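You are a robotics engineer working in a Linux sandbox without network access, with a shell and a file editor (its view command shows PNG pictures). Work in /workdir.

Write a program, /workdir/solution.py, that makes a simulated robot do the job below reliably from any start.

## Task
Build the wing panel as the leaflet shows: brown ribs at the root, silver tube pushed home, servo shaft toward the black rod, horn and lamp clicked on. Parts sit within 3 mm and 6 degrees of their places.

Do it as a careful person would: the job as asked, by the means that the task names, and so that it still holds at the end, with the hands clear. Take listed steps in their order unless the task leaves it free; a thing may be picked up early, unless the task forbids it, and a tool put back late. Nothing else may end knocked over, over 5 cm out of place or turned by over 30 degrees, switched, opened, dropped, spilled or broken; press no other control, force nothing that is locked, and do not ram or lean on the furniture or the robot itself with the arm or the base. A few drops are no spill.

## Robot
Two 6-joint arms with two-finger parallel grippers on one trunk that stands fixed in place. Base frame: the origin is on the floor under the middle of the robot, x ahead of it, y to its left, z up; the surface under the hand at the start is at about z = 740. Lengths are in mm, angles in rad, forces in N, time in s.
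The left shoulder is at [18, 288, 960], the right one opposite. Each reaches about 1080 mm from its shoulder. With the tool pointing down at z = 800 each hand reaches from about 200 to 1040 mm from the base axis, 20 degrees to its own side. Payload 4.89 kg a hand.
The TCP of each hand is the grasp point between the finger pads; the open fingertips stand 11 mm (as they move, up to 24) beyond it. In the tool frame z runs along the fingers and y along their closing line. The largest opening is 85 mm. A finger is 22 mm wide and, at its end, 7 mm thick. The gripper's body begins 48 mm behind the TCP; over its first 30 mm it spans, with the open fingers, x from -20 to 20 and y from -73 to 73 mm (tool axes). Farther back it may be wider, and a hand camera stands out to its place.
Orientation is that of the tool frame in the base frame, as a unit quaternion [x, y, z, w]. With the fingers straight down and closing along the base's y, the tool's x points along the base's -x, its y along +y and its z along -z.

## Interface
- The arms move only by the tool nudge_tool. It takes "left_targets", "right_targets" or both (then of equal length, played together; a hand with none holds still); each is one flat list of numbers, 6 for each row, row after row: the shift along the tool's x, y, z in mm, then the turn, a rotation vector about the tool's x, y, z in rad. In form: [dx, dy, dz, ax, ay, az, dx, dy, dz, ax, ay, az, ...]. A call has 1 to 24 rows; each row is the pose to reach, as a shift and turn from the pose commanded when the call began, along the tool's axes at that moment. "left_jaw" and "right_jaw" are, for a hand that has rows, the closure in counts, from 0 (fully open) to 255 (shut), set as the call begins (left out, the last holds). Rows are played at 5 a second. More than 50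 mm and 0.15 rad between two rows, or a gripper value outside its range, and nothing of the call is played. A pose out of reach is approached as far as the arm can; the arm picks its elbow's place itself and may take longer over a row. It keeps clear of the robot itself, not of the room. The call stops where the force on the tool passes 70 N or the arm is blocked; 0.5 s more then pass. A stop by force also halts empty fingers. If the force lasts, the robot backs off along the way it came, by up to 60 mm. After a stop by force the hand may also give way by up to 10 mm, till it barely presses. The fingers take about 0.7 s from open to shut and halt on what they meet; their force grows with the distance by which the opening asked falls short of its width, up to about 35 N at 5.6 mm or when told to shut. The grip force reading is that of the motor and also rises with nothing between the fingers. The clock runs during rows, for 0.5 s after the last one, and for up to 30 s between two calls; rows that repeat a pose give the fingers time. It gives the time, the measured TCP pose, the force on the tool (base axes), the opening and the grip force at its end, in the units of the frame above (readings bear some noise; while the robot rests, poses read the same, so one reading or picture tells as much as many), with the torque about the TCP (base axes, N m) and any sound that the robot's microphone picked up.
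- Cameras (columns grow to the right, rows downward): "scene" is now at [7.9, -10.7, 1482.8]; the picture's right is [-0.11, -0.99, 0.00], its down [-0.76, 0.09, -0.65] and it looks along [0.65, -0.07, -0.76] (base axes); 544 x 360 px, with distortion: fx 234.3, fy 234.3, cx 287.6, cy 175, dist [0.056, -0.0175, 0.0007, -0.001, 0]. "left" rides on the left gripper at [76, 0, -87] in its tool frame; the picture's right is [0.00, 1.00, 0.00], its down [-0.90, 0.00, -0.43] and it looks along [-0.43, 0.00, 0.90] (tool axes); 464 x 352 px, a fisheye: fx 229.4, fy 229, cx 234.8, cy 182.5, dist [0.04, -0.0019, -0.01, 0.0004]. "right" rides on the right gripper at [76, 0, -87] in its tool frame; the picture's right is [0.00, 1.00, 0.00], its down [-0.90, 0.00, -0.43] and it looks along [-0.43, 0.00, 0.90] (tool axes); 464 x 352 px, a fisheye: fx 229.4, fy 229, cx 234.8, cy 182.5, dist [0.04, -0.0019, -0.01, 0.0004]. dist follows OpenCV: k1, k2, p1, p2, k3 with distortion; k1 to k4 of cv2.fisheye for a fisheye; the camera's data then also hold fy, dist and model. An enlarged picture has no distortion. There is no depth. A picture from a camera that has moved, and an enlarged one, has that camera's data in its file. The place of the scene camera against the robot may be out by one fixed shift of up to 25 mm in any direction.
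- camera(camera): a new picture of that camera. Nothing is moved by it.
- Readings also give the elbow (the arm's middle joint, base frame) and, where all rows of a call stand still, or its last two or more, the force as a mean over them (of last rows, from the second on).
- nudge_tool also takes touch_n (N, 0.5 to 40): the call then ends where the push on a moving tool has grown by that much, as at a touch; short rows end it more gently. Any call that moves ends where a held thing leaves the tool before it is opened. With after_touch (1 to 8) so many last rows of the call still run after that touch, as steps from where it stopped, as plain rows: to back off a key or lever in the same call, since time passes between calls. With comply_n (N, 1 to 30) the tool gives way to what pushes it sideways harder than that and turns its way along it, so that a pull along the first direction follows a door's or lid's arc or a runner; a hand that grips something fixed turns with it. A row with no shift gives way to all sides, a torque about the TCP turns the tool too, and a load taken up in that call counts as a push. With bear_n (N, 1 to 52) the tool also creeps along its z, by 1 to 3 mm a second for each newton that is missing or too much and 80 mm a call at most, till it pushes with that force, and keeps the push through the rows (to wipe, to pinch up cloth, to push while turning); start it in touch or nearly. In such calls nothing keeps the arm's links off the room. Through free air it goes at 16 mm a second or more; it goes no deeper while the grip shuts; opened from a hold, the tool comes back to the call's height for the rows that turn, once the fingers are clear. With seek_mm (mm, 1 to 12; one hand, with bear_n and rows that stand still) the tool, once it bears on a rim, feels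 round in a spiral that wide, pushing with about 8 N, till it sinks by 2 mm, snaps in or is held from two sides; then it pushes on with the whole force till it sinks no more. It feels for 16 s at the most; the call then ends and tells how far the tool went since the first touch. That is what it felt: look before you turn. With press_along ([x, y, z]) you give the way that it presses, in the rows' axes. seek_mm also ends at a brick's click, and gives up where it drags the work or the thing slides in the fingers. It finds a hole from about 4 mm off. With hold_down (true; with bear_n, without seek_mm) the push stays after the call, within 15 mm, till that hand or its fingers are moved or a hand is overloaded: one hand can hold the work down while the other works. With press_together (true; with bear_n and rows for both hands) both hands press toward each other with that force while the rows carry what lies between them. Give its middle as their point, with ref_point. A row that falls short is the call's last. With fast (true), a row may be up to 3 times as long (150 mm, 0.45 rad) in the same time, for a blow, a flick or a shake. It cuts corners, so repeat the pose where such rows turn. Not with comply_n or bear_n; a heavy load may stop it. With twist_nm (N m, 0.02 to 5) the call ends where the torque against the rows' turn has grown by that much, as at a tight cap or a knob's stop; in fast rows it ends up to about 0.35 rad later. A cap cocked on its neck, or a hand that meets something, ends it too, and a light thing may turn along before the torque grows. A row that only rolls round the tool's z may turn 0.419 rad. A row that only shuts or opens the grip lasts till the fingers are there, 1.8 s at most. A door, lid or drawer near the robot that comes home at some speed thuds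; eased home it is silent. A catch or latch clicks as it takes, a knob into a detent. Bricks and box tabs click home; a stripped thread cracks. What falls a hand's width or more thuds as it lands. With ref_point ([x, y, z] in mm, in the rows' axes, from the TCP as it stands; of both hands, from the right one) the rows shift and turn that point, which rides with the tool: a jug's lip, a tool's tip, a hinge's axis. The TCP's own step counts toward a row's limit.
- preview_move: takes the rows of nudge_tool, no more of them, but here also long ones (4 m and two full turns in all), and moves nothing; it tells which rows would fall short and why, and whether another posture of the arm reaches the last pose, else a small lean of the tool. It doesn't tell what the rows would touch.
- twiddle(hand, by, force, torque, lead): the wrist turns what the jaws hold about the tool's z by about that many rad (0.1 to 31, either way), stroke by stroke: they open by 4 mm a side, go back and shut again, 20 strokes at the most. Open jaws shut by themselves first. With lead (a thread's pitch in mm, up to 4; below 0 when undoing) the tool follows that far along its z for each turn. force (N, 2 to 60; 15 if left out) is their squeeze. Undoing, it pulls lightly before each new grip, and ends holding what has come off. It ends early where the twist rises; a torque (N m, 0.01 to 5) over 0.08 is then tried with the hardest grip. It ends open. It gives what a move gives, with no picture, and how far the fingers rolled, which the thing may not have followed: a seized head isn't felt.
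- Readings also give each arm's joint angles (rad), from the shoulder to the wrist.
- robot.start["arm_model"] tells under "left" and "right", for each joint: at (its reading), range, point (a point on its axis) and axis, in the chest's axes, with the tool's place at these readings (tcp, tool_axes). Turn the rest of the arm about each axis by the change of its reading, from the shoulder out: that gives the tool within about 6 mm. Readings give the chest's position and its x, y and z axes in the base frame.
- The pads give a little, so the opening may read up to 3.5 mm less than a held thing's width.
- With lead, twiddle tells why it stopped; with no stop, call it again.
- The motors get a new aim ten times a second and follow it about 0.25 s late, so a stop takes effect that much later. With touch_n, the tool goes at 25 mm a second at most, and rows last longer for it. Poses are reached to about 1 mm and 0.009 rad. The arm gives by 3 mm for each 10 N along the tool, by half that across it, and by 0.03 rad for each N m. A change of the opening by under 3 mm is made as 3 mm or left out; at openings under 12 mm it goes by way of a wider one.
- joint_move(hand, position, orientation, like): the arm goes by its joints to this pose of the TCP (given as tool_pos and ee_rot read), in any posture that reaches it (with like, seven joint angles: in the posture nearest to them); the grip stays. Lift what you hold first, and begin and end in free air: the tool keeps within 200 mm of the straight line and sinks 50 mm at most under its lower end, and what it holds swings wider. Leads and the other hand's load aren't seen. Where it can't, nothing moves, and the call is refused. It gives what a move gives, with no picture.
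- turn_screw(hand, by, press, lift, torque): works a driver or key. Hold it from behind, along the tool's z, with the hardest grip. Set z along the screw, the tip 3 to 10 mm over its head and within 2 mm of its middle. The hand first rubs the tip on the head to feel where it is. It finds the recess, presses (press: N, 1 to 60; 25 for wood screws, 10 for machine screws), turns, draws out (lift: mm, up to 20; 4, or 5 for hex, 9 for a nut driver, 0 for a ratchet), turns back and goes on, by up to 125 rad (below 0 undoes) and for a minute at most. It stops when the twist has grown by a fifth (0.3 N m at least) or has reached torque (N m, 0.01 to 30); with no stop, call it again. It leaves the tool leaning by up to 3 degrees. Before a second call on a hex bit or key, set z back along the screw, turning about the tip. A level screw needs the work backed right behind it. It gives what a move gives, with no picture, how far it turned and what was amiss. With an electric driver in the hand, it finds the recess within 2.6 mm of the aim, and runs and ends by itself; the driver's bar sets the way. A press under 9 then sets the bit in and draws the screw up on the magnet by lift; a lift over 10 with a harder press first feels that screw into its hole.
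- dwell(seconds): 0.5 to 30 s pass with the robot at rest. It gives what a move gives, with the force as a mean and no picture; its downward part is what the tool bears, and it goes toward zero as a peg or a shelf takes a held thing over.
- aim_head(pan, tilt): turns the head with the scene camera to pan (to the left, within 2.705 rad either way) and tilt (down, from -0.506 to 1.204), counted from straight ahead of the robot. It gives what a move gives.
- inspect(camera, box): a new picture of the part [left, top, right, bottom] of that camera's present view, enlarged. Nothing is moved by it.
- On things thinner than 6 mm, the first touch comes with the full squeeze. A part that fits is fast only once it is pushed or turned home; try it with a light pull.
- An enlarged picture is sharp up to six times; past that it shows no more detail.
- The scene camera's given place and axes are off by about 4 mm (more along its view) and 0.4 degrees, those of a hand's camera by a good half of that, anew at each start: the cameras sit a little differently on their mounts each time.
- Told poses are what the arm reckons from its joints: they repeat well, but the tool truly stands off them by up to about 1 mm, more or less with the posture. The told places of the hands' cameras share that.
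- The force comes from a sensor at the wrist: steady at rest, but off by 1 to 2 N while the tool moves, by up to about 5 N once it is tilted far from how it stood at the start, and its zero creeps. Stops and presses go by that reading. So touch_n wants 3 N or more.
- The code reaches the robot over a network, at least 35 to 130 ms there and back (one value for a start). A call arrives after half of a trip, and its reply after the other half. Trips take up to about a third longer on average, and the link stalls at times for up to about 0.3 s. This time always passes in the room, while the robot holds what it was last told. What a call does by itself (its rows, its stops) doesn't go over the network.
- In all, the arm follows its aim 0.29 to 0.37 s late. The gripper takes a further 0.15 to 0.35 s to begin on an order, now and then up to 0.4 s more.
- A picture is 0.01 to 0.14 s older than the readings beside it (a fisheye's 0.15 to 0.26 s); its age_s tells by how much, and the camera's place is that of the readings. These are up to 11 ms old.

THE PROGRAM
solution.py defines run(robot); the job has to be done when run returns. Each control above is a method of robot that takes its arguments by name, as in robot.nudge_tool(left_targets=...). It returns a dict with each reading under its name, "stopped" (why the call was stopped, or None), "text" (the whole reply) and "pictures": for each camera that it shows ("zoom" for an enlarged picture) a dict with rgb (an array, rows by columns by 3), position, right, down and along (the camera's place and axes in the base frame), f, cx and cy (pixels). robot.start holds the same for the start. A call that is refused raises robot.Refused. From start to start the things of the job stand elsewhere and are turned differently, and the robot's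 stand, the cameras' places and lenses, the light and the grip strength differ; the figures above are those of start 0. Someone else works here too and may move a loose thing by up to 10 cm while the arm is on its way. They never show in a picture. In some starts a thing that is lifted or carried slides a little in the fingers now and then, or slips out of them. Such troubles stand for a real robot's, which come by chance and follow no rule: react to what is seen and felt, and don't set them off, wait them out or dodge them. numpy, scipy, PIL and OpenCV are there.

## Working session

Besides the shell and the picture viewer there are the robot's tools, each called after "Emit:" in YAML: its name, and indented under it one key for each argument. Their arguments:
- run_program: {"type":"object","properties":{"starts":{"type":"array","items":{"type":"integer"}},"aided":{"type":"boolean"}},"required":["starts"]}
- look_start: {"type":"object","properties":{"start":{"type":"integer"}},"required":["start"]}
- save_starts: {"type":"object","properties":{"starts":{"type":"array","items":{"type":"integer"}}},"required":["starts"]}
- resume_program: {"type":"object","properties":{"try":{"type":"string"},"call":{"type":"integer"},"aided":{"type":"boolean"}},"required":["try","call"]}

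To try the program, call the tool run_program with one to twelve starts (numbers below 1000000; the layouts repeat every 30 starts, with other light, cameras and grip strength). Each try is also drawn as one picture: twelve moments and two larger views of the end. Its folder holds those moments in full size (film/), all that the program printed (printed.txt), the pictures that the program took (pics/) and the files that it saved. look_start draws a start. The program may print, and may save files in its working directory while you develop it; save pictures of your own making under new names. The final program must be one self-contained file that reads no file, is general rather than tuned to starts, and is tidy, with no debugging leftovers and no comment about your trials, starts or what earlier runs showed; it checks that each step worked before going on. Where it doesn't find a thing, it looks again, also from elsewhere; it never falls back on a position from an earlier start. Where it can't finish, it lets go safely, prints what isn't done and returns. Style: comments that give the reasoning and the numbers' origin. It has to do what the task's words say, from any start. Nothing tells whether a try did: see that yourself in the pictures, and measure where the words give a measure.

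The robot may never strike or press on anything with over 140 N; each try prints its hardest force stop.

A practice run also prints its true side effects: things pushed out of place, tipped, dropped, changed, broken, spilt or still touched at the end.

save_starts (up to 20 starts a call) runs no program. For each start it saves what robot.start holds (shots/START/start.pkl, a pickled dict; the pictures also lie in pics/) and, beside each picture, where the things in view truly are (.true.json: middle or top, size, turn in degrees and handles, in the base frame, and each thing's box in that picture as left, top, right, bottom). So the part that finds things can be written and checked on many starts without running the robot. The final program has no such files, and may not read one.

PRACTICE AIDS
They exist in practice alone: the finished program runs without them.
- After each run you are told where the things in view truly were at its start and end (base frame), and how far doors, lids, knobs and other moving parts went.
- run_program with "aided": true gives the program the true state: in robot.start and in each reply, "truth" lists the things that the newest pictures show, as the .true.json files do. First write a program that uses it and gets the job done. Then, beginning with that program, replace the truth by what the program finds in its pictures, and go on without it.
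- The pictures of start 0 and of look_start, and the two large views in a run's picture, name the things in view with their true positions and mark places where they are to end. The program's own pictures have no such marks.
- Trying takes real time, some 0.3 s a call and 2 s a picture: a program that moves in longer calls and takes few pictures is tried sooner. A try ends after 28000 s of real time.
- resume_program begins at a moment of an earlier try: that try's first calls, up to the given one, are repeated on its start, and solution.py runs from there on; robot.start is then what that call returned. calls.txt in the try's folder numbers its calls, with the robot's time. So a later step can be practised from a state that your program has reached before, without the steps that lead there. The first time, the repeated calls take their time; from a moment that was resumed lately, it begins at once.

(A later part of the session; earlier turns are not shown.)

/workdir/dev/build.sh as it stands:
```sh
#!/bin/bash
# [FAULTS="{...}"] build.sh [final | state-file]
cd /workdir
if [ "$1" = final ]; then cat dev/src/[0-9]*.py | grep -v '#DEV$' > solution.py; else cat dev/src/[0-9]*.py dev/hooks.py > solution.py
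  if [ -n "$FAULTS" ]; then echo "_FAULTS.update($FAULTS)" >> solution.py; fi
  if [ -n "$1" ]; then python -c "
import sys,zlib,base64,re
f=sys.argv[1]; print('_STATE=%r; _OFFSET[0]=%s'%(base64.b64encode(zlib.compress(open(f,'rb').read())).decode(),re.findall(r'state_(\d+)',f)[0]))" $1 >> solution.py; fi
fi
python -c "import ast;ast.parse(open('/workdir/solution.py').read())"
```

```bash
cd /workdir && ls runs | tail -5 && head -c 600 solution.py
```

```text
045_start5
045_start7
045_start8
045_start9
046_start2
"""Builds the wing panel on its jig, in the order of the leaflet.

Every thing is a small model made of convex solids, whose edges are fitted to the cameras' pictures.
Places are given in the jig's frame: the origin is on the table, under the crossing of the root rib and
the main spar; x runs to the trailing edge, y from tip to root, z up. Lengths are in mm, angles in rad.
"""
import heapq
import math
from collections import namedtuple
from contextlib import suppress
from dataclasses import dataclass, replace
from functools import cached_property, lru_cache
from itertools import chain, combina
```

Emit:
resume_program:
  try: "045_start2"
  call: 341
  aided: true

```text
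start 2: the program crashed; ended at 708 s after 107 calls; force stops 0; side effects: none; picture: runs/047_start2/film.png
truly, at the start (base frame, mm): spruce spar middle [494.0, -50.0, 757.0], turned -90.0 degrees; spruce spar middle [528.0, -50.0, 757.0], turned -90.0 degrees; spruce spar middle [562.0, -50.0, 757.0], turned -90.0 degrees; plywood rib middle [743.0, -448.0, 759.0], turned -84.0 degrees; plywood rib middle [733.0, -359.0, 759.0], turned -84.0 degrees; plywood rib middle [750.0, -508.0, 759.0], turned -84.0 degrees; balsa rib middle [730.0, -329.0, 759.0], turned -84.0 degrees; balsa rib middle [740.0, -418.0, 759.0], turned -84.0 degrees; balsa rib middle [747.0, -478.0, 759.0], turned -84.0 degrees; balsa rib middle [737.0, -389.0, 759.0], turned -84.0 degrees; white wing tip middle [549.0, -458.0, 757.0], turned -144.0 degrees; carbon rod middle [679.0, 343.0, 757.0], turned 0.0 degrees; aluminium joiner tube middle [679.0, 307.0, 758.0], turned 0.0 degrees; trailing edge strip middle [680.0, 386.0, 756.0], turned 0.0 degrees; servo mount middle [794.0, 193.0, 747.0], turned -23.0 degrees; aileron servo middle [657.0, 233.0, 757.0], turned 7.0 degrees
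truly, at the end (base frame, mm): spruce spar middle [494.0, -50.0, 757.0], turned -90.0 degrees; spruce spar middle [668.0, -48.0, 773.0], turned -90.0 degrees; spruce spar middle [587.0, -50.0, 745.0], turned -90.0 degrees; plywood rib middle [693.0, 115.0, 784.0], turned -90.0 degrees; plywood rib middle [692.0, 25.0, 784.0], turned -90.0 degrees; plywood rib middle [692.0, 70.0, 784.0], turned -90.0 degrees; balsa rib middle [730.0, -329.0, 759.0], turned -84.0 degrees; balsa rib middle [740.0, -418.0, 759.0], turned -84.0 degrees; balsa rib middle [747.0, -478.0, 759.0], turned -84.0 degrees; balsa rib middle [737.0, -389.0, 759.0], turned -84.0 degrees; white wing tip middle [549.0, -458.0, 757.0], turned -144.0 degrees; carbon rod middle [679.0, 343.0, 757.0], turned 0.0 degrees; aluminium joiner tube middle [679.0, 307.0, 758.0], turned 0.0 degrees; trailing edge strip middle [680.0, 386.0, 756.0], turned 0.0 degrees; servo mount middle [794.0, 193.0, 747.0], turned -23.0 degrees; aileron servo middle [657.0, 233.0, 757.0], turned 7.0 degrees
OFF: []
Traceback (most recent call last):
  File "solution.py", line 2518, in run
    _run(robot)
    ~~~~^^^^^^^
  File "solution.py", line 2461, in run
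    builder.build()
    ~~~~~~~~~~~~~^^
  File "solution.py", line 2441, in build
    self.review(earlier)
    ~~~~~~~~~~~^^^^^^^^^
  File "solution.py", line 2399, in review
    self.look_again(seat)
    ~~~~~~~~~~~~~~~^^^^^^
  File "solution.py", line 2387, in look_again
    hold = next(self.holds(part, seat.target, part.kind.fitting_grips, self.arms), None)
                                              ^^^^^^^^^
AttributeError: 'NoneType' object has no attribute 'kind'
```

```bash
cd /workdir && sed -n 2365,2530p solution.py; cat runs/047_start2/log.txt | tail -60
```

```text
                if self.at_home(part, seat) and not seat.clicks:
                    seat.part = part
                elif arm := self.pick_up(part, seat.target, arm):
                    self.deliver(arm, seat)
                else:
                    # A part that is hemmed in may come free as the others of its kind are used.
                    part.snags, part.unsure = part.snags + 1, True
                    if all(thing.snags for thing in loose):
                        self.make_room(part, seat.target)
            except (Trouble, ValueError) as trouble:
                # A ValueError comes from a fit that its pictures have left with nothing to work on.
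                if not isinstance(trouble, Trouble): import traceback; traceback.print_exc()  #DEV
                print(f'{seat.name}: {trouble}')
            if seat.part:
                seat.part.placed = True
                return
        raise Trouble(f'the {seat.name} could not be fitted')

    def look_again(self, seat):
        """Sees how a fitted part sits by now; gives the hold from whose standoff it was seen."""
        part = seat.part
        self.free_hands()
        hold = next(self.holds(part, seat.target, part.kind.fitting_grips, self.arms), None)
        if hold is None:
            raise Trouble('no hand gets near it')
        self.travel(hold.arm, hold.backed(50), hold.opening)
        part.pose = seat.target
        self.inspect(hold.arm, part)
        return hold

    def review(self, seat):
        """Fits a part anew unless it is still well within its place."""
        log('== review', seat.name, 'call', self.link.robot.n)  #DEV
        try:
            self.look_again(seat)
            if self.at_home(seat.part, seat, 2.4):
                return
        except Trouble as trouble:
            print(f'{seat.name}: {trouble}')
        print(f'{seat.name}: it may have moved')
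        seat.part.placed, seat.part = False, None
        self.fit(seat)

    def true_up(self, seat):
        """Slides the servo mount back where pressing on the horn has shifted it."""
        part = seat.part
        for _ in range(4):
            try:
                hold = self.look_again(seat)
                if part.pose is None:
                    raise Trouble('it is not seen in its place')
                if norm((part.pose - seat.target)[:3, 3]) < 1.6:
                    return
                hold.pose = part.pose
                self.grasp(part, hold)
                hold.arm.feel(seat.target @ hold.arm.grip.tool, 8, 1)
                self.release(hold)
            except Trouble as trouble:
                print(f'{seat.name}: {trouble}')
        seat.part = None

    def prepare(self):
        self.find_jig()
        for arm in self.arms:
            if not any(self.calibrate(arm, -170 + offset * arm.side) for offset in (100, 0, -100)):
                raise Trouble(f'the {arm.name} hand does not see the jig')
        self.survey()
        for thing in self.things:  #DEV
            log(thing.kind.name if thing.kind else '-', None if thing.pose is None else (untwist(thing.pose) * DEG)[[0, 1, 5]].round(), end='; ')  #DEV

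    def build(self):
        for seat in self.seats:
            if seat.part: continue  #DEV
            log('==', seat.name, 'call', self.link.robot.n, 't', self.link.reply['clock']); snapshot(self)  #DEV
            self.fit(seat)
            for earlier in seat.disturbs:
                self.review(earlier)
        self.true_up(next(seat for seat in self.seats if seat.kind is SERVO_MOUNT))

    def finish(self):
        """Leaves the hands empty and clear of the work, and tells what is not done."""
        with suppress(Trouble):
            self.free_hands()
        for arm in self.arms:
            with suppress(Trouble):
                if arm.held:
                    self.set_down_here(arm)
                arm.park()
        missing = [seat.name for seat in self.seats if seat.part is None]
        print(f'Not done: {", ".join(missing)}.' if missing else 'The wing panel is built.')


def run(robot):
    builder = Builder(robot)
    try:
        builder.prepare()
        builder.build()
    except Trouble as trouble:
        print(trouble)
    finally:
        builder.finish()


# ---- development only
import pickle as _pk, io as _io, base64 as _b64, zlib as _zl
np.set_printoptions(precision=2,suppress=True,linewidth=170,legacy='1.25')
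def _pack(r):
    r=dict(r); r['pictures']={k:{**v,'rgb':None} for k,v in r.get('pictures',{}).items()}
    r.pop('arm_model',None); r['text']=r.get('text','')[:2500]; return r
class _Enough(Exception): pass
_LIMIT=[10**9]
class _Rec:
    def __init__(s,robot):
        s._r=robot; s.start=robot.start; s.Refused=robot.Refused; s._f=open('rec.pkl','wb'); s.n=0
        _pk.dump(('start',{},_pack(robot.start)),s._f)
    def __getattr__(s,name):
        def f(**k):
            s.n+=1
            if s.n>_LIMIT[0]:
                _LIMIT[0]=10**9; raise _Enough()
            r=getattr(s._r,name)(**k)
            _pk.dump((name,k,_pack(r)),s._f); s._f.flush(); return r
        return f
def _names():
    return {k:v for k,v in globals().items() if isinstance(v,(Shape,Kind)) or (isinstance(v,type) and v.__module__==Shape.__module__)}
def snapshot(builder):
    robot=builder.link.robot
    if getattr(robot,'replay',False) is True: return
    builder.link.reply=_pack(builder.link.reply)
    for c in (builder.head,*builder.arms): c.data={**c.data,'rgb':None}
    o=builder.overview; builder.overview=(cv2.imencode('.jpg',cv2.resize(o.rgb,None,fx=.25,fy=.25,interpolation=cv2.INTER_AREA))[1],o.focal/4,o.centre/4,o.pose,o.mat)
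    with open(f'state_{robot.n+_OFFSET[0]}.pkl','wb') as f: _pickler(f,robot).dump(builder)
    builder.overview=o
def restore(data,robot):
    names={**_names(),'robot':robot}
    class U(_pk.Unpickler):
        def persistent_load(s,k): return gripper(*k) if isinstance(k,tuple) else names[k]
    b=U(_io.BytesIO(data)).load()
    if isinstance(getattr(b,'overview',None),tuple): b.overview=Picture(cv2.imdecode(b.overview[0],1),*b.overview[1:4],b.overview[4]); b.overview.mat=MAT
    return b
_run=run; _OFFSET=[0]; _STATE=None
def run(robot):
    robot=robot if getattr(robot,'replay',False) is True else _Rec(robot)
    if _STATE:
        builder=restore(_zl.decompress(_b64.b64decode(_STATE)),robot)
        builder.link.reply={**builder.link.reply,**robot.start}
        for a in builder.arms: a.aim=a.aim if norm((a.aim-a.told)[:3,3])<3 else a.told
        fresh=leaflet_steps()
        for old,new in zip(builder.seats,fresh): new.part=old.part
        builder.seats=fresh
        Builder.prepare=lambda self:None
        Builder.__new__=lambda cls,*a:builder
        Builder.__init__=lambda self,*a:None
    _run(robot)
DEG=np.array([1,1,1,57.3,57.3,57.3]); _shown=[0]; SHOW=[None]
_cases=[]
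def _pickler(f,robot=None):
    ids={id(v):k for k,v in _names().items()}; ids[id(robot)]='robot'
    class P(_pk.Pickler):
        def persistent_id(s,o): return ids.get(id(o)) or getattr(o,'_key',None) if isinstance(o,Shape) else ids.get(id(o)) if o is not None else None
    return P(f)
_gripper=gripper
def gripper(*a):
    g=_gripper(*a); g._key=a; return g
_picture=Camera.picture
def _numbered(self,*a):
== rib 3 call 0 t 532.5
     near 0.56 [ 0.46  0.31 -0.31 -0.   -0.    0.01] far 0.56 [ 0.57  0.31 -0.4  -0.   -0.    0.  ]
   spots [(0.2, array([  55., -413.])), (1.9, array([  53., -521.])), (2.6, array([-173., -151.])), (4.4, array([  -6., -843.])), (4.6, array([ 20., 230.]))]
     near 0.49 [ 0.16  0.54  0.25  0.    0.   -0.03] far 0.49 [ 0.12  0.56  0.24  0.    0.   -0.02]
     near 0.63 [-0.   -0.02 -0.13  0.02  0.    0.  ] far 0.63 [-0.   -0.05 -0.23  0.    0.    0.01]
     near 0.65 [ 0.01 -0.06 -0.18  0.02 -0.01  0.  ] far 0.65 [ 0.01 -0.14 -0.36  0.03 -0.   -0.  ]
     fits [(37, 1.03, 0.62), (36, 1.02, 0.61), (1, 0.98, 0.57), (38, 0.98, 0.57)] cover 1.02 odd 0.0
   discover [  55. -413.   15.] 0.62 (array([  69.92, -413.92,    5.56]), array([ 0.98,  0.2 , -0.03]), array([-0.2 ,  0.93, -0.31])) call 16
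     ways [0.62, 0.22]
   sight [-0.35 -0.04 -0.19  0.07 -0.1  -0.  ] 0.62
   make room None
   shove right [ 168.71 -405.31   28.29] [-119.55  -10.42    0.  ] False call 20
   shoved [-122.31  -11.11    0.28] [0.8, -0.2, 0.8] None
     near 0.57 [-0.06  0.07 -0.02 -0.   -0.   -0.  ] far 0.57 [-0.06  0.07 -0.04 -0.   -0.   -0.  ]
   spots [(0.3, array([ -69., -415.])), (2.0, array([  54., -519.])), (2.1, array([-170., -150.])), (4.6, array([ 21., 227.])), (4.9, array([ -51., -839.])), (5.4, array([  61., -849.]))]
     near 0.47 [-0.03  0.21 -0.3  -0.    0.    0.05] far 0.47 [-0.02  0.21 -0.32 -0.    0.    0.05]
     fits [(23, 1.22, 0.56), (51, 1.22, 0.56), (30, 1.22, 0.56), (28, 1.22, 0.56)] cover 1.16 odd 0.0
   discover [ -69. -415.   15.] 0.56 (array([ -49.51, -416.45,    2.47]), array([1.  , 0.04, 0.  ]), array([-0.04,  1.  , -0.  ])) call 43
     ways [0.65, 0.16]
   sight [ 0.23 -0.17  0.33 -0.   -0.05 -0.02] 0.65
   grasp right [-25.   0.  10.] dir [ 0.  1. -0.] w 28.0 lean 0.0 roll 0.07 cost 3.7 call 50
   closed 28.1 miss [ 0.39 -0.11  0.77  0.14  0.15  0.29] force [0.7, -0.8, 1.5]
     near 0.46 [-0.39  0.57  0.19 -1.29 -0.14  0.42] far 0.5 [-0.31  1.07  0.25 -0.27 -0.19  0.52]
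   meeting [-0.39  0.57  0.19 -1.29 -0.14  0.42] 0.46
   grasp left [25.  0. 19.] dir [ 0.  0. -1.] w 4.0 lean 0.81 roll 0.5 cost 0.9 call 67
   closed 3.9 miss [-0.04  0.11 -0.11 -0.25 -0.06 -0.01] force [1.1, 0.3, -0.4]
     near 0.51 [-0.43  0.02 -0.27  0.   -0.    0.01] far 0.51 [-0.43  0.01 -0.28  0.   -0.    0.01]
     near 0.55 [ 0.07 -0.01 -0.48 -0.   -0.   -0.  ] far 0.55 [ 0.01 -0.03 -0.43 -0.   -0.    0.01]
     near 0.58 [0.07 0.8  0.02 0.12 0.02 0.03] far 0.5 [1.98 0.49 7.06 0.12 6.91 0.09]
   held [0.07 0.8  0.02 0.12 0.02 0.03] 0.58 jig [667.57 116.05 739.32] call 81
   feel [0. 0.] [ 0.69 -0.12  1.55  0.16 -0.23  0.15] [0.4, -0.3, 1.4] stopped in row 11 (left hand): the force on the tool changed by as much as was asked; the commanded pose now lies on the row's line, as far along as the tool got
     near 0.52 [ 0.14 -0.24 -0.23 -0.   -0.   -0.01] far 0.52 [ 0.12 -0.24 -0.23 -0.   -0.   -0.  ]
     near 0.55 [-0.58 -0.36  0.81 -0.   -0.   -0.01] far 0.56 [-0.78 -0.34  1.01 -0.   -0.   -0.01]
     near 0.63 [-0.58  0.13  0.07  0.09 -0.04  0.22] far 0.62 [ 0.16  0.42 -0.62  0.77 -0.18  0.24]
   placed [-0.58  0.13  0.07  0.09 -0.04  0.22] 0.63
== rib 4 call 88 t 688.8
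== rib 5 call 88 t 688.8
== rib 6 call 88 t 688.8
== rib 7 call 88 t 688.8
== wing tip call 88 t 688.8
== review rib 1 call 88
     near 0.5 [ 0.29  0.26 -0.14  0.    0.   -0.04] far 0.5 [ 0.3   0.27 -0.13  0.    0.   -0.03]
     near 0.53 [ 0.04 -0.02 -0.15 -0.   -0.    0.02] far 0.54 [ 0.03  0.01 -0.09 -0.   -0.    0.01]
     near 0.59 [-0.03  0.1   0.05  0.08  0.03  0.16] far 0.58 [ 0.02  0.13  0.52  0.19 -0.22  0.17]
   placed [-0.03  0.1   0.05  0.08  0.03  0.16] 0.59
== review rib 2 call 93
     near 0.52 [-0.13  0.    0.44  0.   -0.   -0.  ] far 0.52 [-0.13 -0.    0.46  0.   -0.   -0.  ]
     near 0.53 [ 0.03  0.02  0.1  -0.    0.   -0.02] far 0.53 [-0.01  0.02  0.14 -0.    0.   -0.02]
     near 0.55 [-0.64 -0.09  0.03  0.03  0.    0.11] far 0.55 [-0.66  0.16  0.39  0.59 -0.08  0.15]
   placed [-0.64 -0.09  0.03  0.03  0.    0.11] 0.55
== review rib 3 call 98
     near 0.51 [-0.14  0.03 -0.21 -0.    0.    0.09] far 0.51 [-0.14  0.03 -0.22 -0.    0.    0.09]
     near 0.55 [-0.12 -0.    0.1  -0.   -0.    0.01] far 0.55 [-0.21 -0.    0.18 -0.   -0.    0.01]
     near 0.6 [-0.62  0.07  0.03  0.05 -0.06  0.18] far 0.6 [ 2.24  0.35 -0.01  0.62  1.57  0.24]
   placed [-0.62  0.07  0.03  0.05 -0.06  0.18] 0.6
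== review rib 4 call 103
Not done: rib 4, rib 5, rib 6, rib 7, wing tip, front top spar, rear top spar, trailing edge, black rod, silver tube, servo mount, servo, lamp, horn.
OFF: []
```

```bash
cd /workdir && FAULTS="{'only':['horn']}" dev/build.sh runs/045_start7/state_784.pkl && ls -la solution.py && ls runs/045_start7/*.pkl | tail -5
```

```text
-rw-r--r-- 1 agent agent 173077 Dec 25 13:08 solution.py
runs/045_start7/state_671.pkl
runs/045_start7/state_701.pkl
runs/045_start7/state_725.pkl
runs/045_start7/state_784.pkl
runs/045_start7/state_84.pkl
```

Emit:
resume_program:
  try: "045_start7"
  call: 1035
  aided: true

```text
start 7: the program ran to its end; ended at 1604 s after 106 calls; force stops 0; side effects: none; picture: runs/048_start7/film.png
truly, at the start (base frame, mm): spruce spar middle [490.0, -26.0, 757.0], turned -95.0 degrees; spruce spar middle [523.0, -28.0, 757.0], turned -95.0 degrees; spruce spar middle [557.0, -31.0, 757.0], turned -95.0 degrees; plywood rib middle [832.0, -376.0, 759.0], turned -91.0 degrees; plywood rib middle [834.0, -286.0, 759.0], turned -91.0 degrees; plywood rib middle [831.0, -436.0, 759.0], turned -91.0 degrees; balsa rib middle [834.0, -256.0, 759.0], turned -91.0 degrees; balsa rib middle [833.0, -346.0, 759.0], turned -91.0 degrees; balsa rib middle [832.0, -406.0, 759.0], turned -91.0 degrees; balsa rib middle [833.0, -316.0, 759.0], turned -91.0 degrees; white wing tip middle [634.0, -368.0, 757.0], turned 144.0 degrees; carbon rod middle [705.0, 423.0, 757.0], turned 4.0 degrees; aluminium joiner tube middle [708.0, 388.0, 758.0], turned 4.0 degrees; trailing edge strip middle [703.0, 467.0, 756.0], turned 4.0 degrees; servo mount middle [754.0, 276.0, 747.0], turned -30.0 degrees; aileron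 servo middle [666.0, 252.0, 757.0], turned -19.0 degrees
truly, at the end (base frame, mm): spruce spar middle [728.0, 1.0, 787.0], turned -90.0 degrees; spruce spar middle [668.0, 3.0, 795.0], turned -90.0 degrees; spruce spar middle [668.0, 2.0, 773.0], turned -90.0 degrees; plywood rib middle [693.0, 120.0, 784.0], turned -90.0 degrees; plywood rib middle [692.0, 166.0, 784.0], turned -90.0 degrees; plywood rib middle [693.0, 76.0, 784.0], turned -90.0 degrees; balsa rib middle [693.0, 30.0, 784.0], turned -90.0 degrees; balsa rib middle [693.0, -85.0, 784.0], turned -90.0 degrees; balsa rib middle [693.0, -125.0, 784.0], turned -90.0 degrees; balsa rib middle [693.0, -14.0, 784.0], turned -90.0 degrees; white wing tip middle [694.0, -172.0, 787.0], turned -90.0 degrees; carbon rod middle [622.0, 3.0, 788.0], turned -90.0 degrees; aluminium joiner tube middle [689.0, 126.0, 783.0], turned 90.0 degrees; trailing edge strip middle [791.0, 9.0, 772.0], turned -90.0 degrees; servo mount middle [698.0, -50.0, 793.0], turned -90.0 degrees; aileron servo middle [698.0, -49.0, 797.0], turned 1.0 degrees
The wing panel is built.
OFF: []
```

```bash
cd /workdir && cat runs/048_start7/log.txt | tail -50; cat runs/048_start7/printed.txt
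```

```text
== horn call 0 t 1471.6
     ways [0.02, 0.01, 0.02, 0.02, 0.02, 0.02, 0.02, 0.01]
   sight [12.25 23.94  0.   -0.   -0.   19.11] 0.02
     near 0.52 [ 0.11 -0.02 -0.12  0.    0.    0.02] far 0.52 [ 0.09 -0.03 -0.1  -0.    0.    0.02]
   spots [(1.0, array([-141.,  -16.])), (2.6, array([105.,  28.])), (3.7, array([ 121., -366.])), (4.6, array([ -60., -129.])), (8.6, array([ 113., -986.])), (9.4, array([  219., -1042.]))]
     near 0.09 [ 0.58 -0.02  0.3  -0.   -0.    0.01] far 0.1 [ 1.08  0.54  0.29  0.   -0.   -0.  ]
     fits [(8, 1.11, 0.56), (0, 1.11, 0.56), (4, 1.09, 0.55), (6, 1.04, 0.5)] cover 0.87 odd 0.0
   discover [-141.  -16.   15.] 0.56 (array([-132.99,  -14.18,    3.79]), array([ 0.28, -0.92, -0.28]), array([-0.56, -0.39,  0.73])) call 22
     ways [0.61, 0.61, 0.24, 0.28, 0.25, 0.23, 0.3, 0.39]
   sight [-0.17  1.71 -0.25  0.18 -0.37 -0.41] 0.61
   grasp left [-0.  -0.   7.9] dir [ 0.08 -0.7  -0.71] w 27.7 lean 0.22 roll 0.74 cost 8.4 call 29
   closed 27.6 miss [-0.32 -0.15 -0.31 -0.12 -0.27 -0.04] force [-0.7, -0.5, 0.6]
   lay down [-148.25   10.      0.      0.      0.      0.  ] call 34
     near 0.52 [-0.01  0.04  0.04  0.    0.   -0.  ] far 0.52 [-0.01  0.03  0.05  0.    0.   -0.01]
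   spots [(0.2, array([-147.,    7.])), (2.5, array([104.,  29.])), (3.1, array([ 120., -366.])), (4.0, array([ -59., -129.])), (7.9, array([ 113., -986.])), (8.7, array([  219., -1042.]))]
     near 0.08 [ 0.72  0.06  0.47 -0.   -0.    0.02] far 0.09 [ 1.41  0.62  0.47  0.   -0.    0.  ]
     fits [(7, 1.05, 0.53), (13, 1.05, 0.53), (3, 1.05, 0.53), (15, 1.05, 0.53)] cover 0.8 odd 0.0
   discover [-147.    7.   15.] 0.53 (array([-138.75,    9.3 ,    4.34]), array([ 1.  , -0.02,  0.  ]), array([-0., -0.,  1.])) call 61
     ways [0.63, 0.36, 0.32, 0.33, 0.33, 0.34, 0.3, 0.36]
   sight [ 0.12 -0.04 -0.03 -0.   -0.    0.85] 0.63
   grasp left [0.  0.  4.5] dir [ 0.  0. -1.] w 11.0 lean 0.0 roll 0.23 cost 1.4 call 68
   closed 10.8 miss [ 0.05  0.01 -0.08 -0.12  0.17 -0.01] force [-0.2, -0.9, 0.9]
     near 0.49 [-0.1   0.15 -0.29  0.   -0.    0.04] far 0.49 [-0.09  0.16 -0.3   0.   -0.    0.04]
     near 0.48 [ 0.39  0.34  0.03 -0.01  0.01  0.11] far 0.5 [ 1.43  0.31 -1.1  -0.01 -0.49  0.11]
   held [ 0.39  0.34  0.03 -0.01  0.01  0.11] 0.48 jig [667.91 165.38 738.65] call 78
   base [-0.3  -0.32  0.    0.    0.01  0.43]
   feel [0. 0.] [ 0.32 -0.59  1.62  0.05  0.17  0.07] [-0.1, -0.2, 2.2] stopped in row 9 (left hand): the force on the tool changed by as much as was asked; the commanded pose now lies on the row's line, as far along as the tool got
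   press 12 [ 0.9  -1.11  1.52] [0.0, -0.6, 2.9] 
   press 18 [ 1.   -1.21 -0.88] [-0.9, 0.1, 3.2] heard: snap
     near 0.49 [-0.06 -0.02  0.14 -0.   -0.   -0.01] far 0.49 [-0.04 -0.01  0.14  0.   -0.   -0.02]
     near 0.25 [ 0.92 -0.3   0.01  0.06  0.01  0.34] far 0.58 [ 0.64 -1.54  0.7  -0.08  0.18  0.38]
   placed [ 0.64 -1.54  0.7  -0.08  0.18  0.38] 0.58
   grasp left [0. 0. 9.] dir [ 0.  0. -1.] w 23.2 lean 0.0 roll 0.48 cost 0.0 call 90
   closed 23.1 miss [ 0.37  0.13  0.15  0.02 -0.14  0.26] force [-0.1, -0.5, 0.8]
     near 0.49 [ 0.13 -0.09 -0.15  0.   -0.   -0.01] far 0.49 [ 0.13 -0.08 -0.18  0.   -0.   -0.01]
     near 0.55 [ 0.2   0.19  0.04  0.02 -0.03  0.49] far 0.55 [ 0.12  0.25  0.65  0.32 -0.32  0.53]
   placed [ 0.2   0.19  0.04  0.02 -0.03  0.49] 0.55
The wing panel is built.
OFF: []
The wing panel is built.
OFF: []
```

View /workdir/runs/048_start7/film.png

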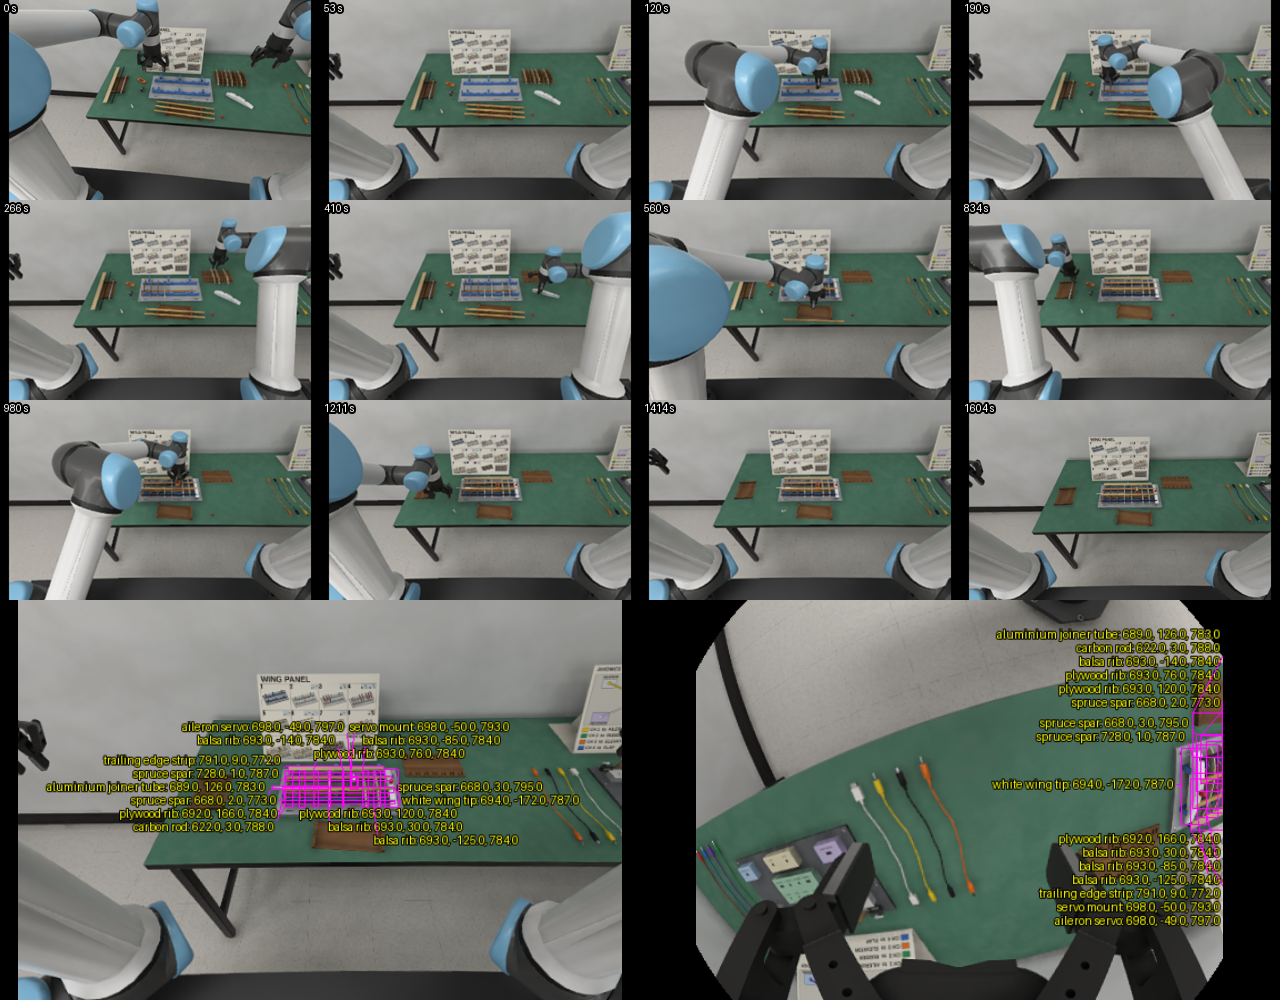

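```bash
cd /workdir && cp -r dev/src dev/src_v6 && dev/build.sh final && python dev/lint.py; wc solution.py; grep -n "truth\|DEV\|open(" solution.py | head
```

```text
once: ['run', '__len__']
undefined: set()
dev: ['log(', 'log(', 'log(']
  2426  16046 128476 solution.py
```

```bash
cd /workdir && grep -n -i -E "\b(trial|tried|tries|start [0-9]|starts|earlier run|runs|observed|empiric|tuned|simulat|practice)\b" solution.py; echo ----; diff <(cat dev/src_v5/*.py) <(cat dev/src/*.py) | grep '^[<>]' | grep -v '#DEV' | head -300
```

```text
5:the main spar; x runs to the trailing edge, y from tip to root, z up. Lengths are in mm, angles in rad.
142:        # An edge is a mere seam where one of its faces runs on into another solid.
786:    def search(self, pose, spread, tries=700):
793:        draws = random.uniform(-1, 1, (2 * tries, 6)) * spread
798:            draws = np.vstack([best, best[random.integers(0, 12, tries)] + random.normal(size=(tries, 6)) * width])
882:        A small outline tells little about the turn, a long one all but which end is which: each way is tried,
935:        # Two cells far apart, but within the shape's length, tell the way that a long shape runs.
957:        poses, starts = self.proposals(spot), list(hints)
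963:            starts += list(self.gather(np.vstack(turned), 3.0, 8))
966:                starts += [poses[0] @ end @ rolled(angle, 6) for end in END_FOR_END for angle in ALL_ROUND]
968:        for pose in starts:
----
> from contextlib import suppress
< from itertools import combinations, islice, product
> from itertools import chain, combinations, islice, product
> def level_grips(shape, pose):
>     """For a small part that rests askew: from straight above, closing level through its centre of weight."""
>     (x, _, z), level = shape.balance[0], inv(pose) @ frame(*pose[:3, 3], yaw_of(pose))
>     return [grip for closing in (ACROSS, LENGTHWISE)
>             for grip in grips(shape, level @ closing, [(x, z)], (0, -0.4, 0.4), (4, 2.5), offsets=CORNERS[:3], doubt=6)]
> 
> 
<             flanks, own = (Edges(picture, shape, pose, self.blockers, 9999) for shape in (self.shape.drawn_out, self.shape))
>             flanks, own = (Edges(picture, shape, pose, self.blockers, math.inf)
>                            for shape in (self.shape.drawn_out, self.shape))
<             fits.append((self.support(pose), pose, 0))
<             # Lying on the table is likely and exact, and all but certain where there is nothing to lean on.
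>             # Lying on the table is likely and exact, and all but certain where there is nothing to lean on. The horn
>             # also rests rolled by any angle, on its rim and the tip of its lever.
>             propped = shape is HORN and pose[2, 2] > 0 and carry(pose, (22, 0, 8))[2] < 4
>             fits.append((self.support(pose), pose, 0.2 * propped))
<         """A penalty for a pose that floats, sinks into something, or is that of a known twin."""
<         twin = any(shape is self.shape and shape.apart(pose, where) < 7 for shape, where, _ in self.blockers)
<         return twin + 0.04 * max(0, abs(min(self.shape.bottom(pose), self.room(pose))) - 1.5)
>         """A penalty for a pose that floats, sinks into something, is that of a known twin, or is upside down."""
>         penalty = 0.04 * max(0, abs(min(self.shape.bottom(pose), self.room(pose))) - 1.5)
>         if self.shape is HORN and abs(pose[2, 2]) > 0.6:
>             # The hub is white on top, and has its dark bore below.
>             upright = pose[2, 2] > 0
>             white = [sample(picture.layers('white'), picture.pixels([[9 * upright * UP]], pose))[0, 0, 3]
>                      for picture in self.pictures[-2:]]
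>             penalty += 0.3 * abs(np.mean(white) - upright)
>         return penalty + any(shape is self.shape and shape.apart(pose, where) < 7 for shape, where, _ in self.blockers)
< JAW_WIDTHS = ((0, 255), (8.8, 230), (15, 210), (25.2, 180), (38.8, 140), (58.4, 80), (85.2, 0))   # (mm, counts)
> # The opening that the empty gripper reads at each closure, as (mm, counts).
> JAW_WIDTHS = ((0, 255), (8.8, 230), (15, 210), (25.2, 180), (38.8, 140), (58.4, 80), (85.2, 0))
<         """One call of rows."""
>         """One call of rows. Rows count from the commanded pose, so that is kept track of through stops."""
<         """Goes to the goal by steps of that length, unless it meets that force first; tells whether it did."""
>         """Goes to the goal by steps of that length, unless it meets that force first; tells whether it did.
> 
>         The force reads up to 2 N off on the move, so a touch takes 3 to 5 N. A stop acts 0.3 s late, which is
>         one and a half steps: the finer the work, the shorter they are."""
>     def park(self):
>         """Goes up clear of the work and then to the place for waiting."""
>         goal = inv(self.jig) @ self.parking
>         if norm((self.tool - goal)[:3, 3]) > 30:
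>             self.move(self.pulled_in(raised(self.tool, max(0, 130 - self.tool[2, 3]))))
>             self.move(goal)
> 
>         """The fingers begin late, so a second call waits for them."""
>     def nearer_arms(self, y):
>         """Both arms. The left one reaches the whole jig with ease, so it comes first unless y is to the right of it."""
>         return self.arms if y > -330 else self.arms[::-1]
> 
<             self.park(arm)
>             arm.park()
<     def calibrate(self, arm):
<         """Finds how the camera sits on the gripper and where this arm reckons the jig to be.
>     def calibrate(self, arm, y):
>         """Finds how the camera sits on the gripper and where this arm reckons the jig to be, from views of the jig
>         round that y; tells whether they showed enough of it.
<         y = -170 + 100 * arm.side
<         self.park(self.partner(arm))
>         self.partner(arm).park()
<             raise Trouble(f'the {arm.name} hand does not see the jig')
>             return False
<             raise Trouble(f'the {arm.name} hand does not see the jig')
>             return False
>             # Each error is divided by its likely size: the jig's place, the camera's on its mount, a model's edge.
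>         return True
<             self.park(arm)
>             arm.park()
<     def survey(self):
<         """Finds the leaflet, the rack and every part, each in what the ones before leave unexplained."""
<         picture = self.panorama()
>     def add(self, shape, pose, kind=None):
>         self.things.append(Thing(shape, pose, kind))
>         if pose is not None:
>             self.overview.cover(shape, pose)
>         return self.things[-1]
> 
>     def locate(self, picture, shape, colour, height):
>         """The pose of a shape that is laid out at that height, anywhere in the picture; or None."""
>         fits = [Matcher([picture], shape, colour, self.blockers()).recognise(guess, 0.03)
>                 for guess in sightings(picture, shape, colour, WORK_AREA, frame(z=height), 3)]
>         fits = [(seen, pose) for seen, pose in fits if seen > 0.2 and self.room(shape, raised(pose, 1)) > -1]
>         return max(fits, key=lambda fit: fit[0], default=(0, None))[1]
> 
>     def find_rack(self):
>         """Finds the rack in the overview, or else from a hand high over the table. Its three darkest ribs are brown."""
>         views = (self.view(self.nearer_arms(y)[0], frame(40, y, 240) @ DOWN, 85,
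>                            box((-150, 250), (y - 200, y + 200), (0,)))
>                  for y in range(WORK_AREA[1][0] + 150, WORK_AREA[1][1], 120))
>         for picture in chain([self.overview], views):
>             rack = self.locate(picture, FULL_RACK, 'wood', 0)
>             if rack is not None and picture.holds(picture.pixels(FULL_RACK.corners, rack)).all():
>                 self.add(RACK, rack)
>                 paleness = [Matcher([picture], RIB, 'balsa').support(rack @ slot) for slot in RACK_SLOTS]
>                 for slot, rank in zip(RACK_SLOTS, np.argsort(np.argsort(paleness))):
>                     self.add(RIB, rack @ slot, BROWN_RIB if rank < 3 else BALSA_RIB)
>                 return
>         raise Trouble('the rack of ribs was not found')
<         def add(shape, pose, kind=None):
<             self.things.append(Thing(shape, pose, kind))
<             if pose is not None:
<                 picture.cover(shape, pose)
<             return self.things[-1]
< 
<         def best(shape, colour, height):
<             fits = [Matcher([picture], shape, colour, self.blockers()).recognise(guess, 0.03)
<                     for guess in sightings(picture, shape, colour, WORK_AREA, frame(z=height), 3)]
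<             fits = [(seen, pose) for seen, pose in fits if seen > 0.2 and self.room(shape, raised(pose, 1)) > -1]
<             return max(fits, key=lambda fit: fit[0], default=(0, None))[1]
>     def survey(self):
>         """Finds the leaflet, the rack and every part, each in what the ones before leave unexplained.
>         A part that doesn't show now is searched for when its turn comes."""
>         picture = self.panorama()
<             add(LEAFLET, Matcher([picture], LEAFLET, 'paper').search(foot, (25, 25, 0, 0, 0, 0.05)))
<         rack = best(FULL_RACK, 'wood', 0)
<         if rack is None:
<             raise Trouble('the rack of ribs was not found')
<         add(RACK, rack)
<         paleness = [Matcher([picture], RIB, 'balsa').support(rack @ slot) for slot in RACK_SLOTS]
<         for slot, rank in zip(RACK_SLOTS, np.argsort(np.argsort(paleness))):
<             add(RIB, rack @ slot, BROWN_RIB if rank < 3 else BALSA_RIB)
>             self.add(LEAFLET, Matcher([picture], LEAFLET, 'paper').search(foot, (25, 25, 0, 0, 0, 0.05)))
>         self.find_rack()
> 
>         def add_part(kind):
>             return self.add(kind.shape, self.locate(picture, kind.shape, kind.colour, kind.shelf), kind)
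> 
<             parts = [add(kind.shape, best(kind.shape, kind.colour, kind.shelf), kind) for kind in kinds]
>             parts = [add_part(kind) for kind in kinds]
<                 add(tray, frame(x, y, 0, yaw_of(parts[0].pose)))
>                 self.add(tray, frame(x, y, 0, yaw_of(parts[0].pose)))
<             add(kind.shape, best(kind.shape, kind.colour, 0), kind)
>             add_part(kind)
<         arm = self.left if spot[1] > -300 else self.right
>         arm = self.nearer_arms(spot[1])[0]
<     def park(self, arm):
<         goal = inv(arm.jig) @ arm.parking
<         if norm((arm.tool - goal)[:3, 3]) > 30:
<             arm.move(arm.pulled_in(raised(arm.tool, max(0, 130 - arm.tool[2, 3]))))
<             arm.move(goal)
< 
<             self.park(self.partner(arm))
>             self.partner(arm).park()
<             if lean < STEEPEST and gripper(round(grip.width)).bottom(tool) > margin and self.failures(tool[:3, 3], 12) < 3:
>             if (lean < STEEPEST and gripper(round(grip.width)).bottom(tool) > margin
>                     and self.failures(tool[:3, 3], 12) < 3):
>         choices = part.kind.grips + (level_grips(part.shape, part.pose) if part.shape.radius < 50 else [])
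<             return self.best_take(self.holds(part, part.pose, part.kind.grips, arms), onward)
>             return self.best_take(self.holds(part, part.pose, choices, arms), onward)
<         if abs(math.sin(angle - yaw_of(start))) < 0.1 or shape.radius < 50:
>         if abs(math.sin(angle - yaw_of(start))) < 0.2 or shape.radius < 50:
<     def way_out(self, part):
>     def way_out(self, part, may_press, limit):
<         where they can; or None."""
>         where they can at a cost below the limit; or None."""
<         for distance, angle in product((8, 15, 30, 50, 80, 120, 170), yaw_of(start) + ALL_ROUND[::2]):
>         # Ways a little off its own length take a long part along whatever it lies against.
>         angles = yaw_of(start) + np.r_[ALL_ROUND[::2], 0.12, -0.12, math.pi + 0.12, math.pi - 0.12]
>         for distance, angle in product((8, 15, 30, 50, 80, 120, 170), angles):
<             if not any(take.cost < 7 for take in islice(self.holds(part, goal, part.kind.grips, self.arms), 1)):
>             if not any(take.cost < limit for take in islice(self.holds(part, goal, part.kind.grips, self.arms), 1)):
<                 poses = [shifted(tool, step) for step in (0 * UP, 15 * UP, 30 * UP, *steps, steps[-1] * (1 + 3 / distance))]
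<                 if not self.failures(tool[:3, 3], 4) and all(
>                 poses = [shifted(tool, step)
>                          for step in (0 * UP, 15 * UP, 30 * UP, *steps, steps[-1] * (1 + 3 / distance))]
>                 if presses <= may_press and not self.failures(tool[:3, 3], 4) and all(
<     def arms_for(self, part):
<         """The left arm reaches the whole jig with ease, so it comes first unless the part lies to the right of it."""
<         return self.arms if part.pose[1, 3] > -330 else self.arms[::-1]
< 
<             if arm := self.sight(part, target, self.arms_for(part), loyalty):
>             if arm := self.sight(part, target, self.nearer_arms(part.pose[1, 3]), loyalty):
<             if arm := self.sight(part, target, self.arms_for(part), 0.3):
>             if arm := self.sight(part, target, self.nearer_arms(part.pose[1, 3]), 0.3):
>         # The pads give by up to 3.5 mm.
<     def release(self, hold):
>     @staticmethod
>     def release(hold):
<         plan = self.way_out(part)
>         # Pushing is surer than drawing along from above, where the fingers may just slide over the part.
>         plan = self.way_out(part, False, 5) or self.way_out(part, False, 7) or self.way_out(part, True, 7)
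<             self.park(idle)
>             idle.park()
> 
>     def set_down(self, hold):
>         """Lowers the held part toward the hold until it touches, and lets go."""
>         part = hold.arm.held
>         hold.arm.feel(hold.tool, 4, 2.5)
>         self.release(hold)
>         part.unsure = True
> 
>     def set_down_here(self, arm):
>         self.set_down(Hold(arm, arm.grip, raised(arm.load, -arm.held.shape.bottom(arm.load))))
<         part = arm.held
<         hold = self.stopover(part, take, target) or self.stopover(part, take)
<         if hold:
>         if hold := self.stopover(arm.held, take, target) or self.stopover(arm.held, take):
<         # With no such place, it is set down where it is.
<         arm.feel(hold.tool if hold else raised(arm.tool, -part.shape.bottom(arm.load)), 4, 2.5)
<         self.release(hold or take)
<         part.unsure = True
>             self.set_down(hold)
>         else:
>             self.set_down_here(arm)
<         """Presses toward a pose beyond the seat, harder each time, until the part is heard to snap on."""
>         """Presses toward a pose beyond the seat, harder each time, until the part is heard to snap on.
> 
>         Push fits take up to 30 N; the least that will do spares the parts below."""
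<             self.park(arm)
>             arm.park()
<             except Trouble as trouble:
>             except (Trouble, ValueError) as trouble:
>                 # A ValueError comes from a fit that its pictures have left with nothing to work on.
>         for arm in self.arms:
>             if not any(self.calibrate(arm, -170 + offset * arm.side) for offset in (100, 0, -100)):
>                 raise Trouble(f'the {arm.name} hand does not see the jig')
<         for arm in self.arms:
<             self.calibrate(arm)
<             if seat.part is None:
<                 self.fit(seat)
<                 for earlier in seat.disturbs:
<                     self.review(earlier)
>             self.fit(seat)
>             for earlier in seat.disturbs:
>                 self.review(earlier)
<         try:
>         with suppress(Trouble):
<             for arm in self.arms:
<                 self.park(arm)
<         except Trouble as trouble:
<             print(trouble)
>         for arm in self.arms:
>             with suppress(Trouble):
>                 if arm.held:
>                     self.set_down_here(arm)
>                 arm.park()
```

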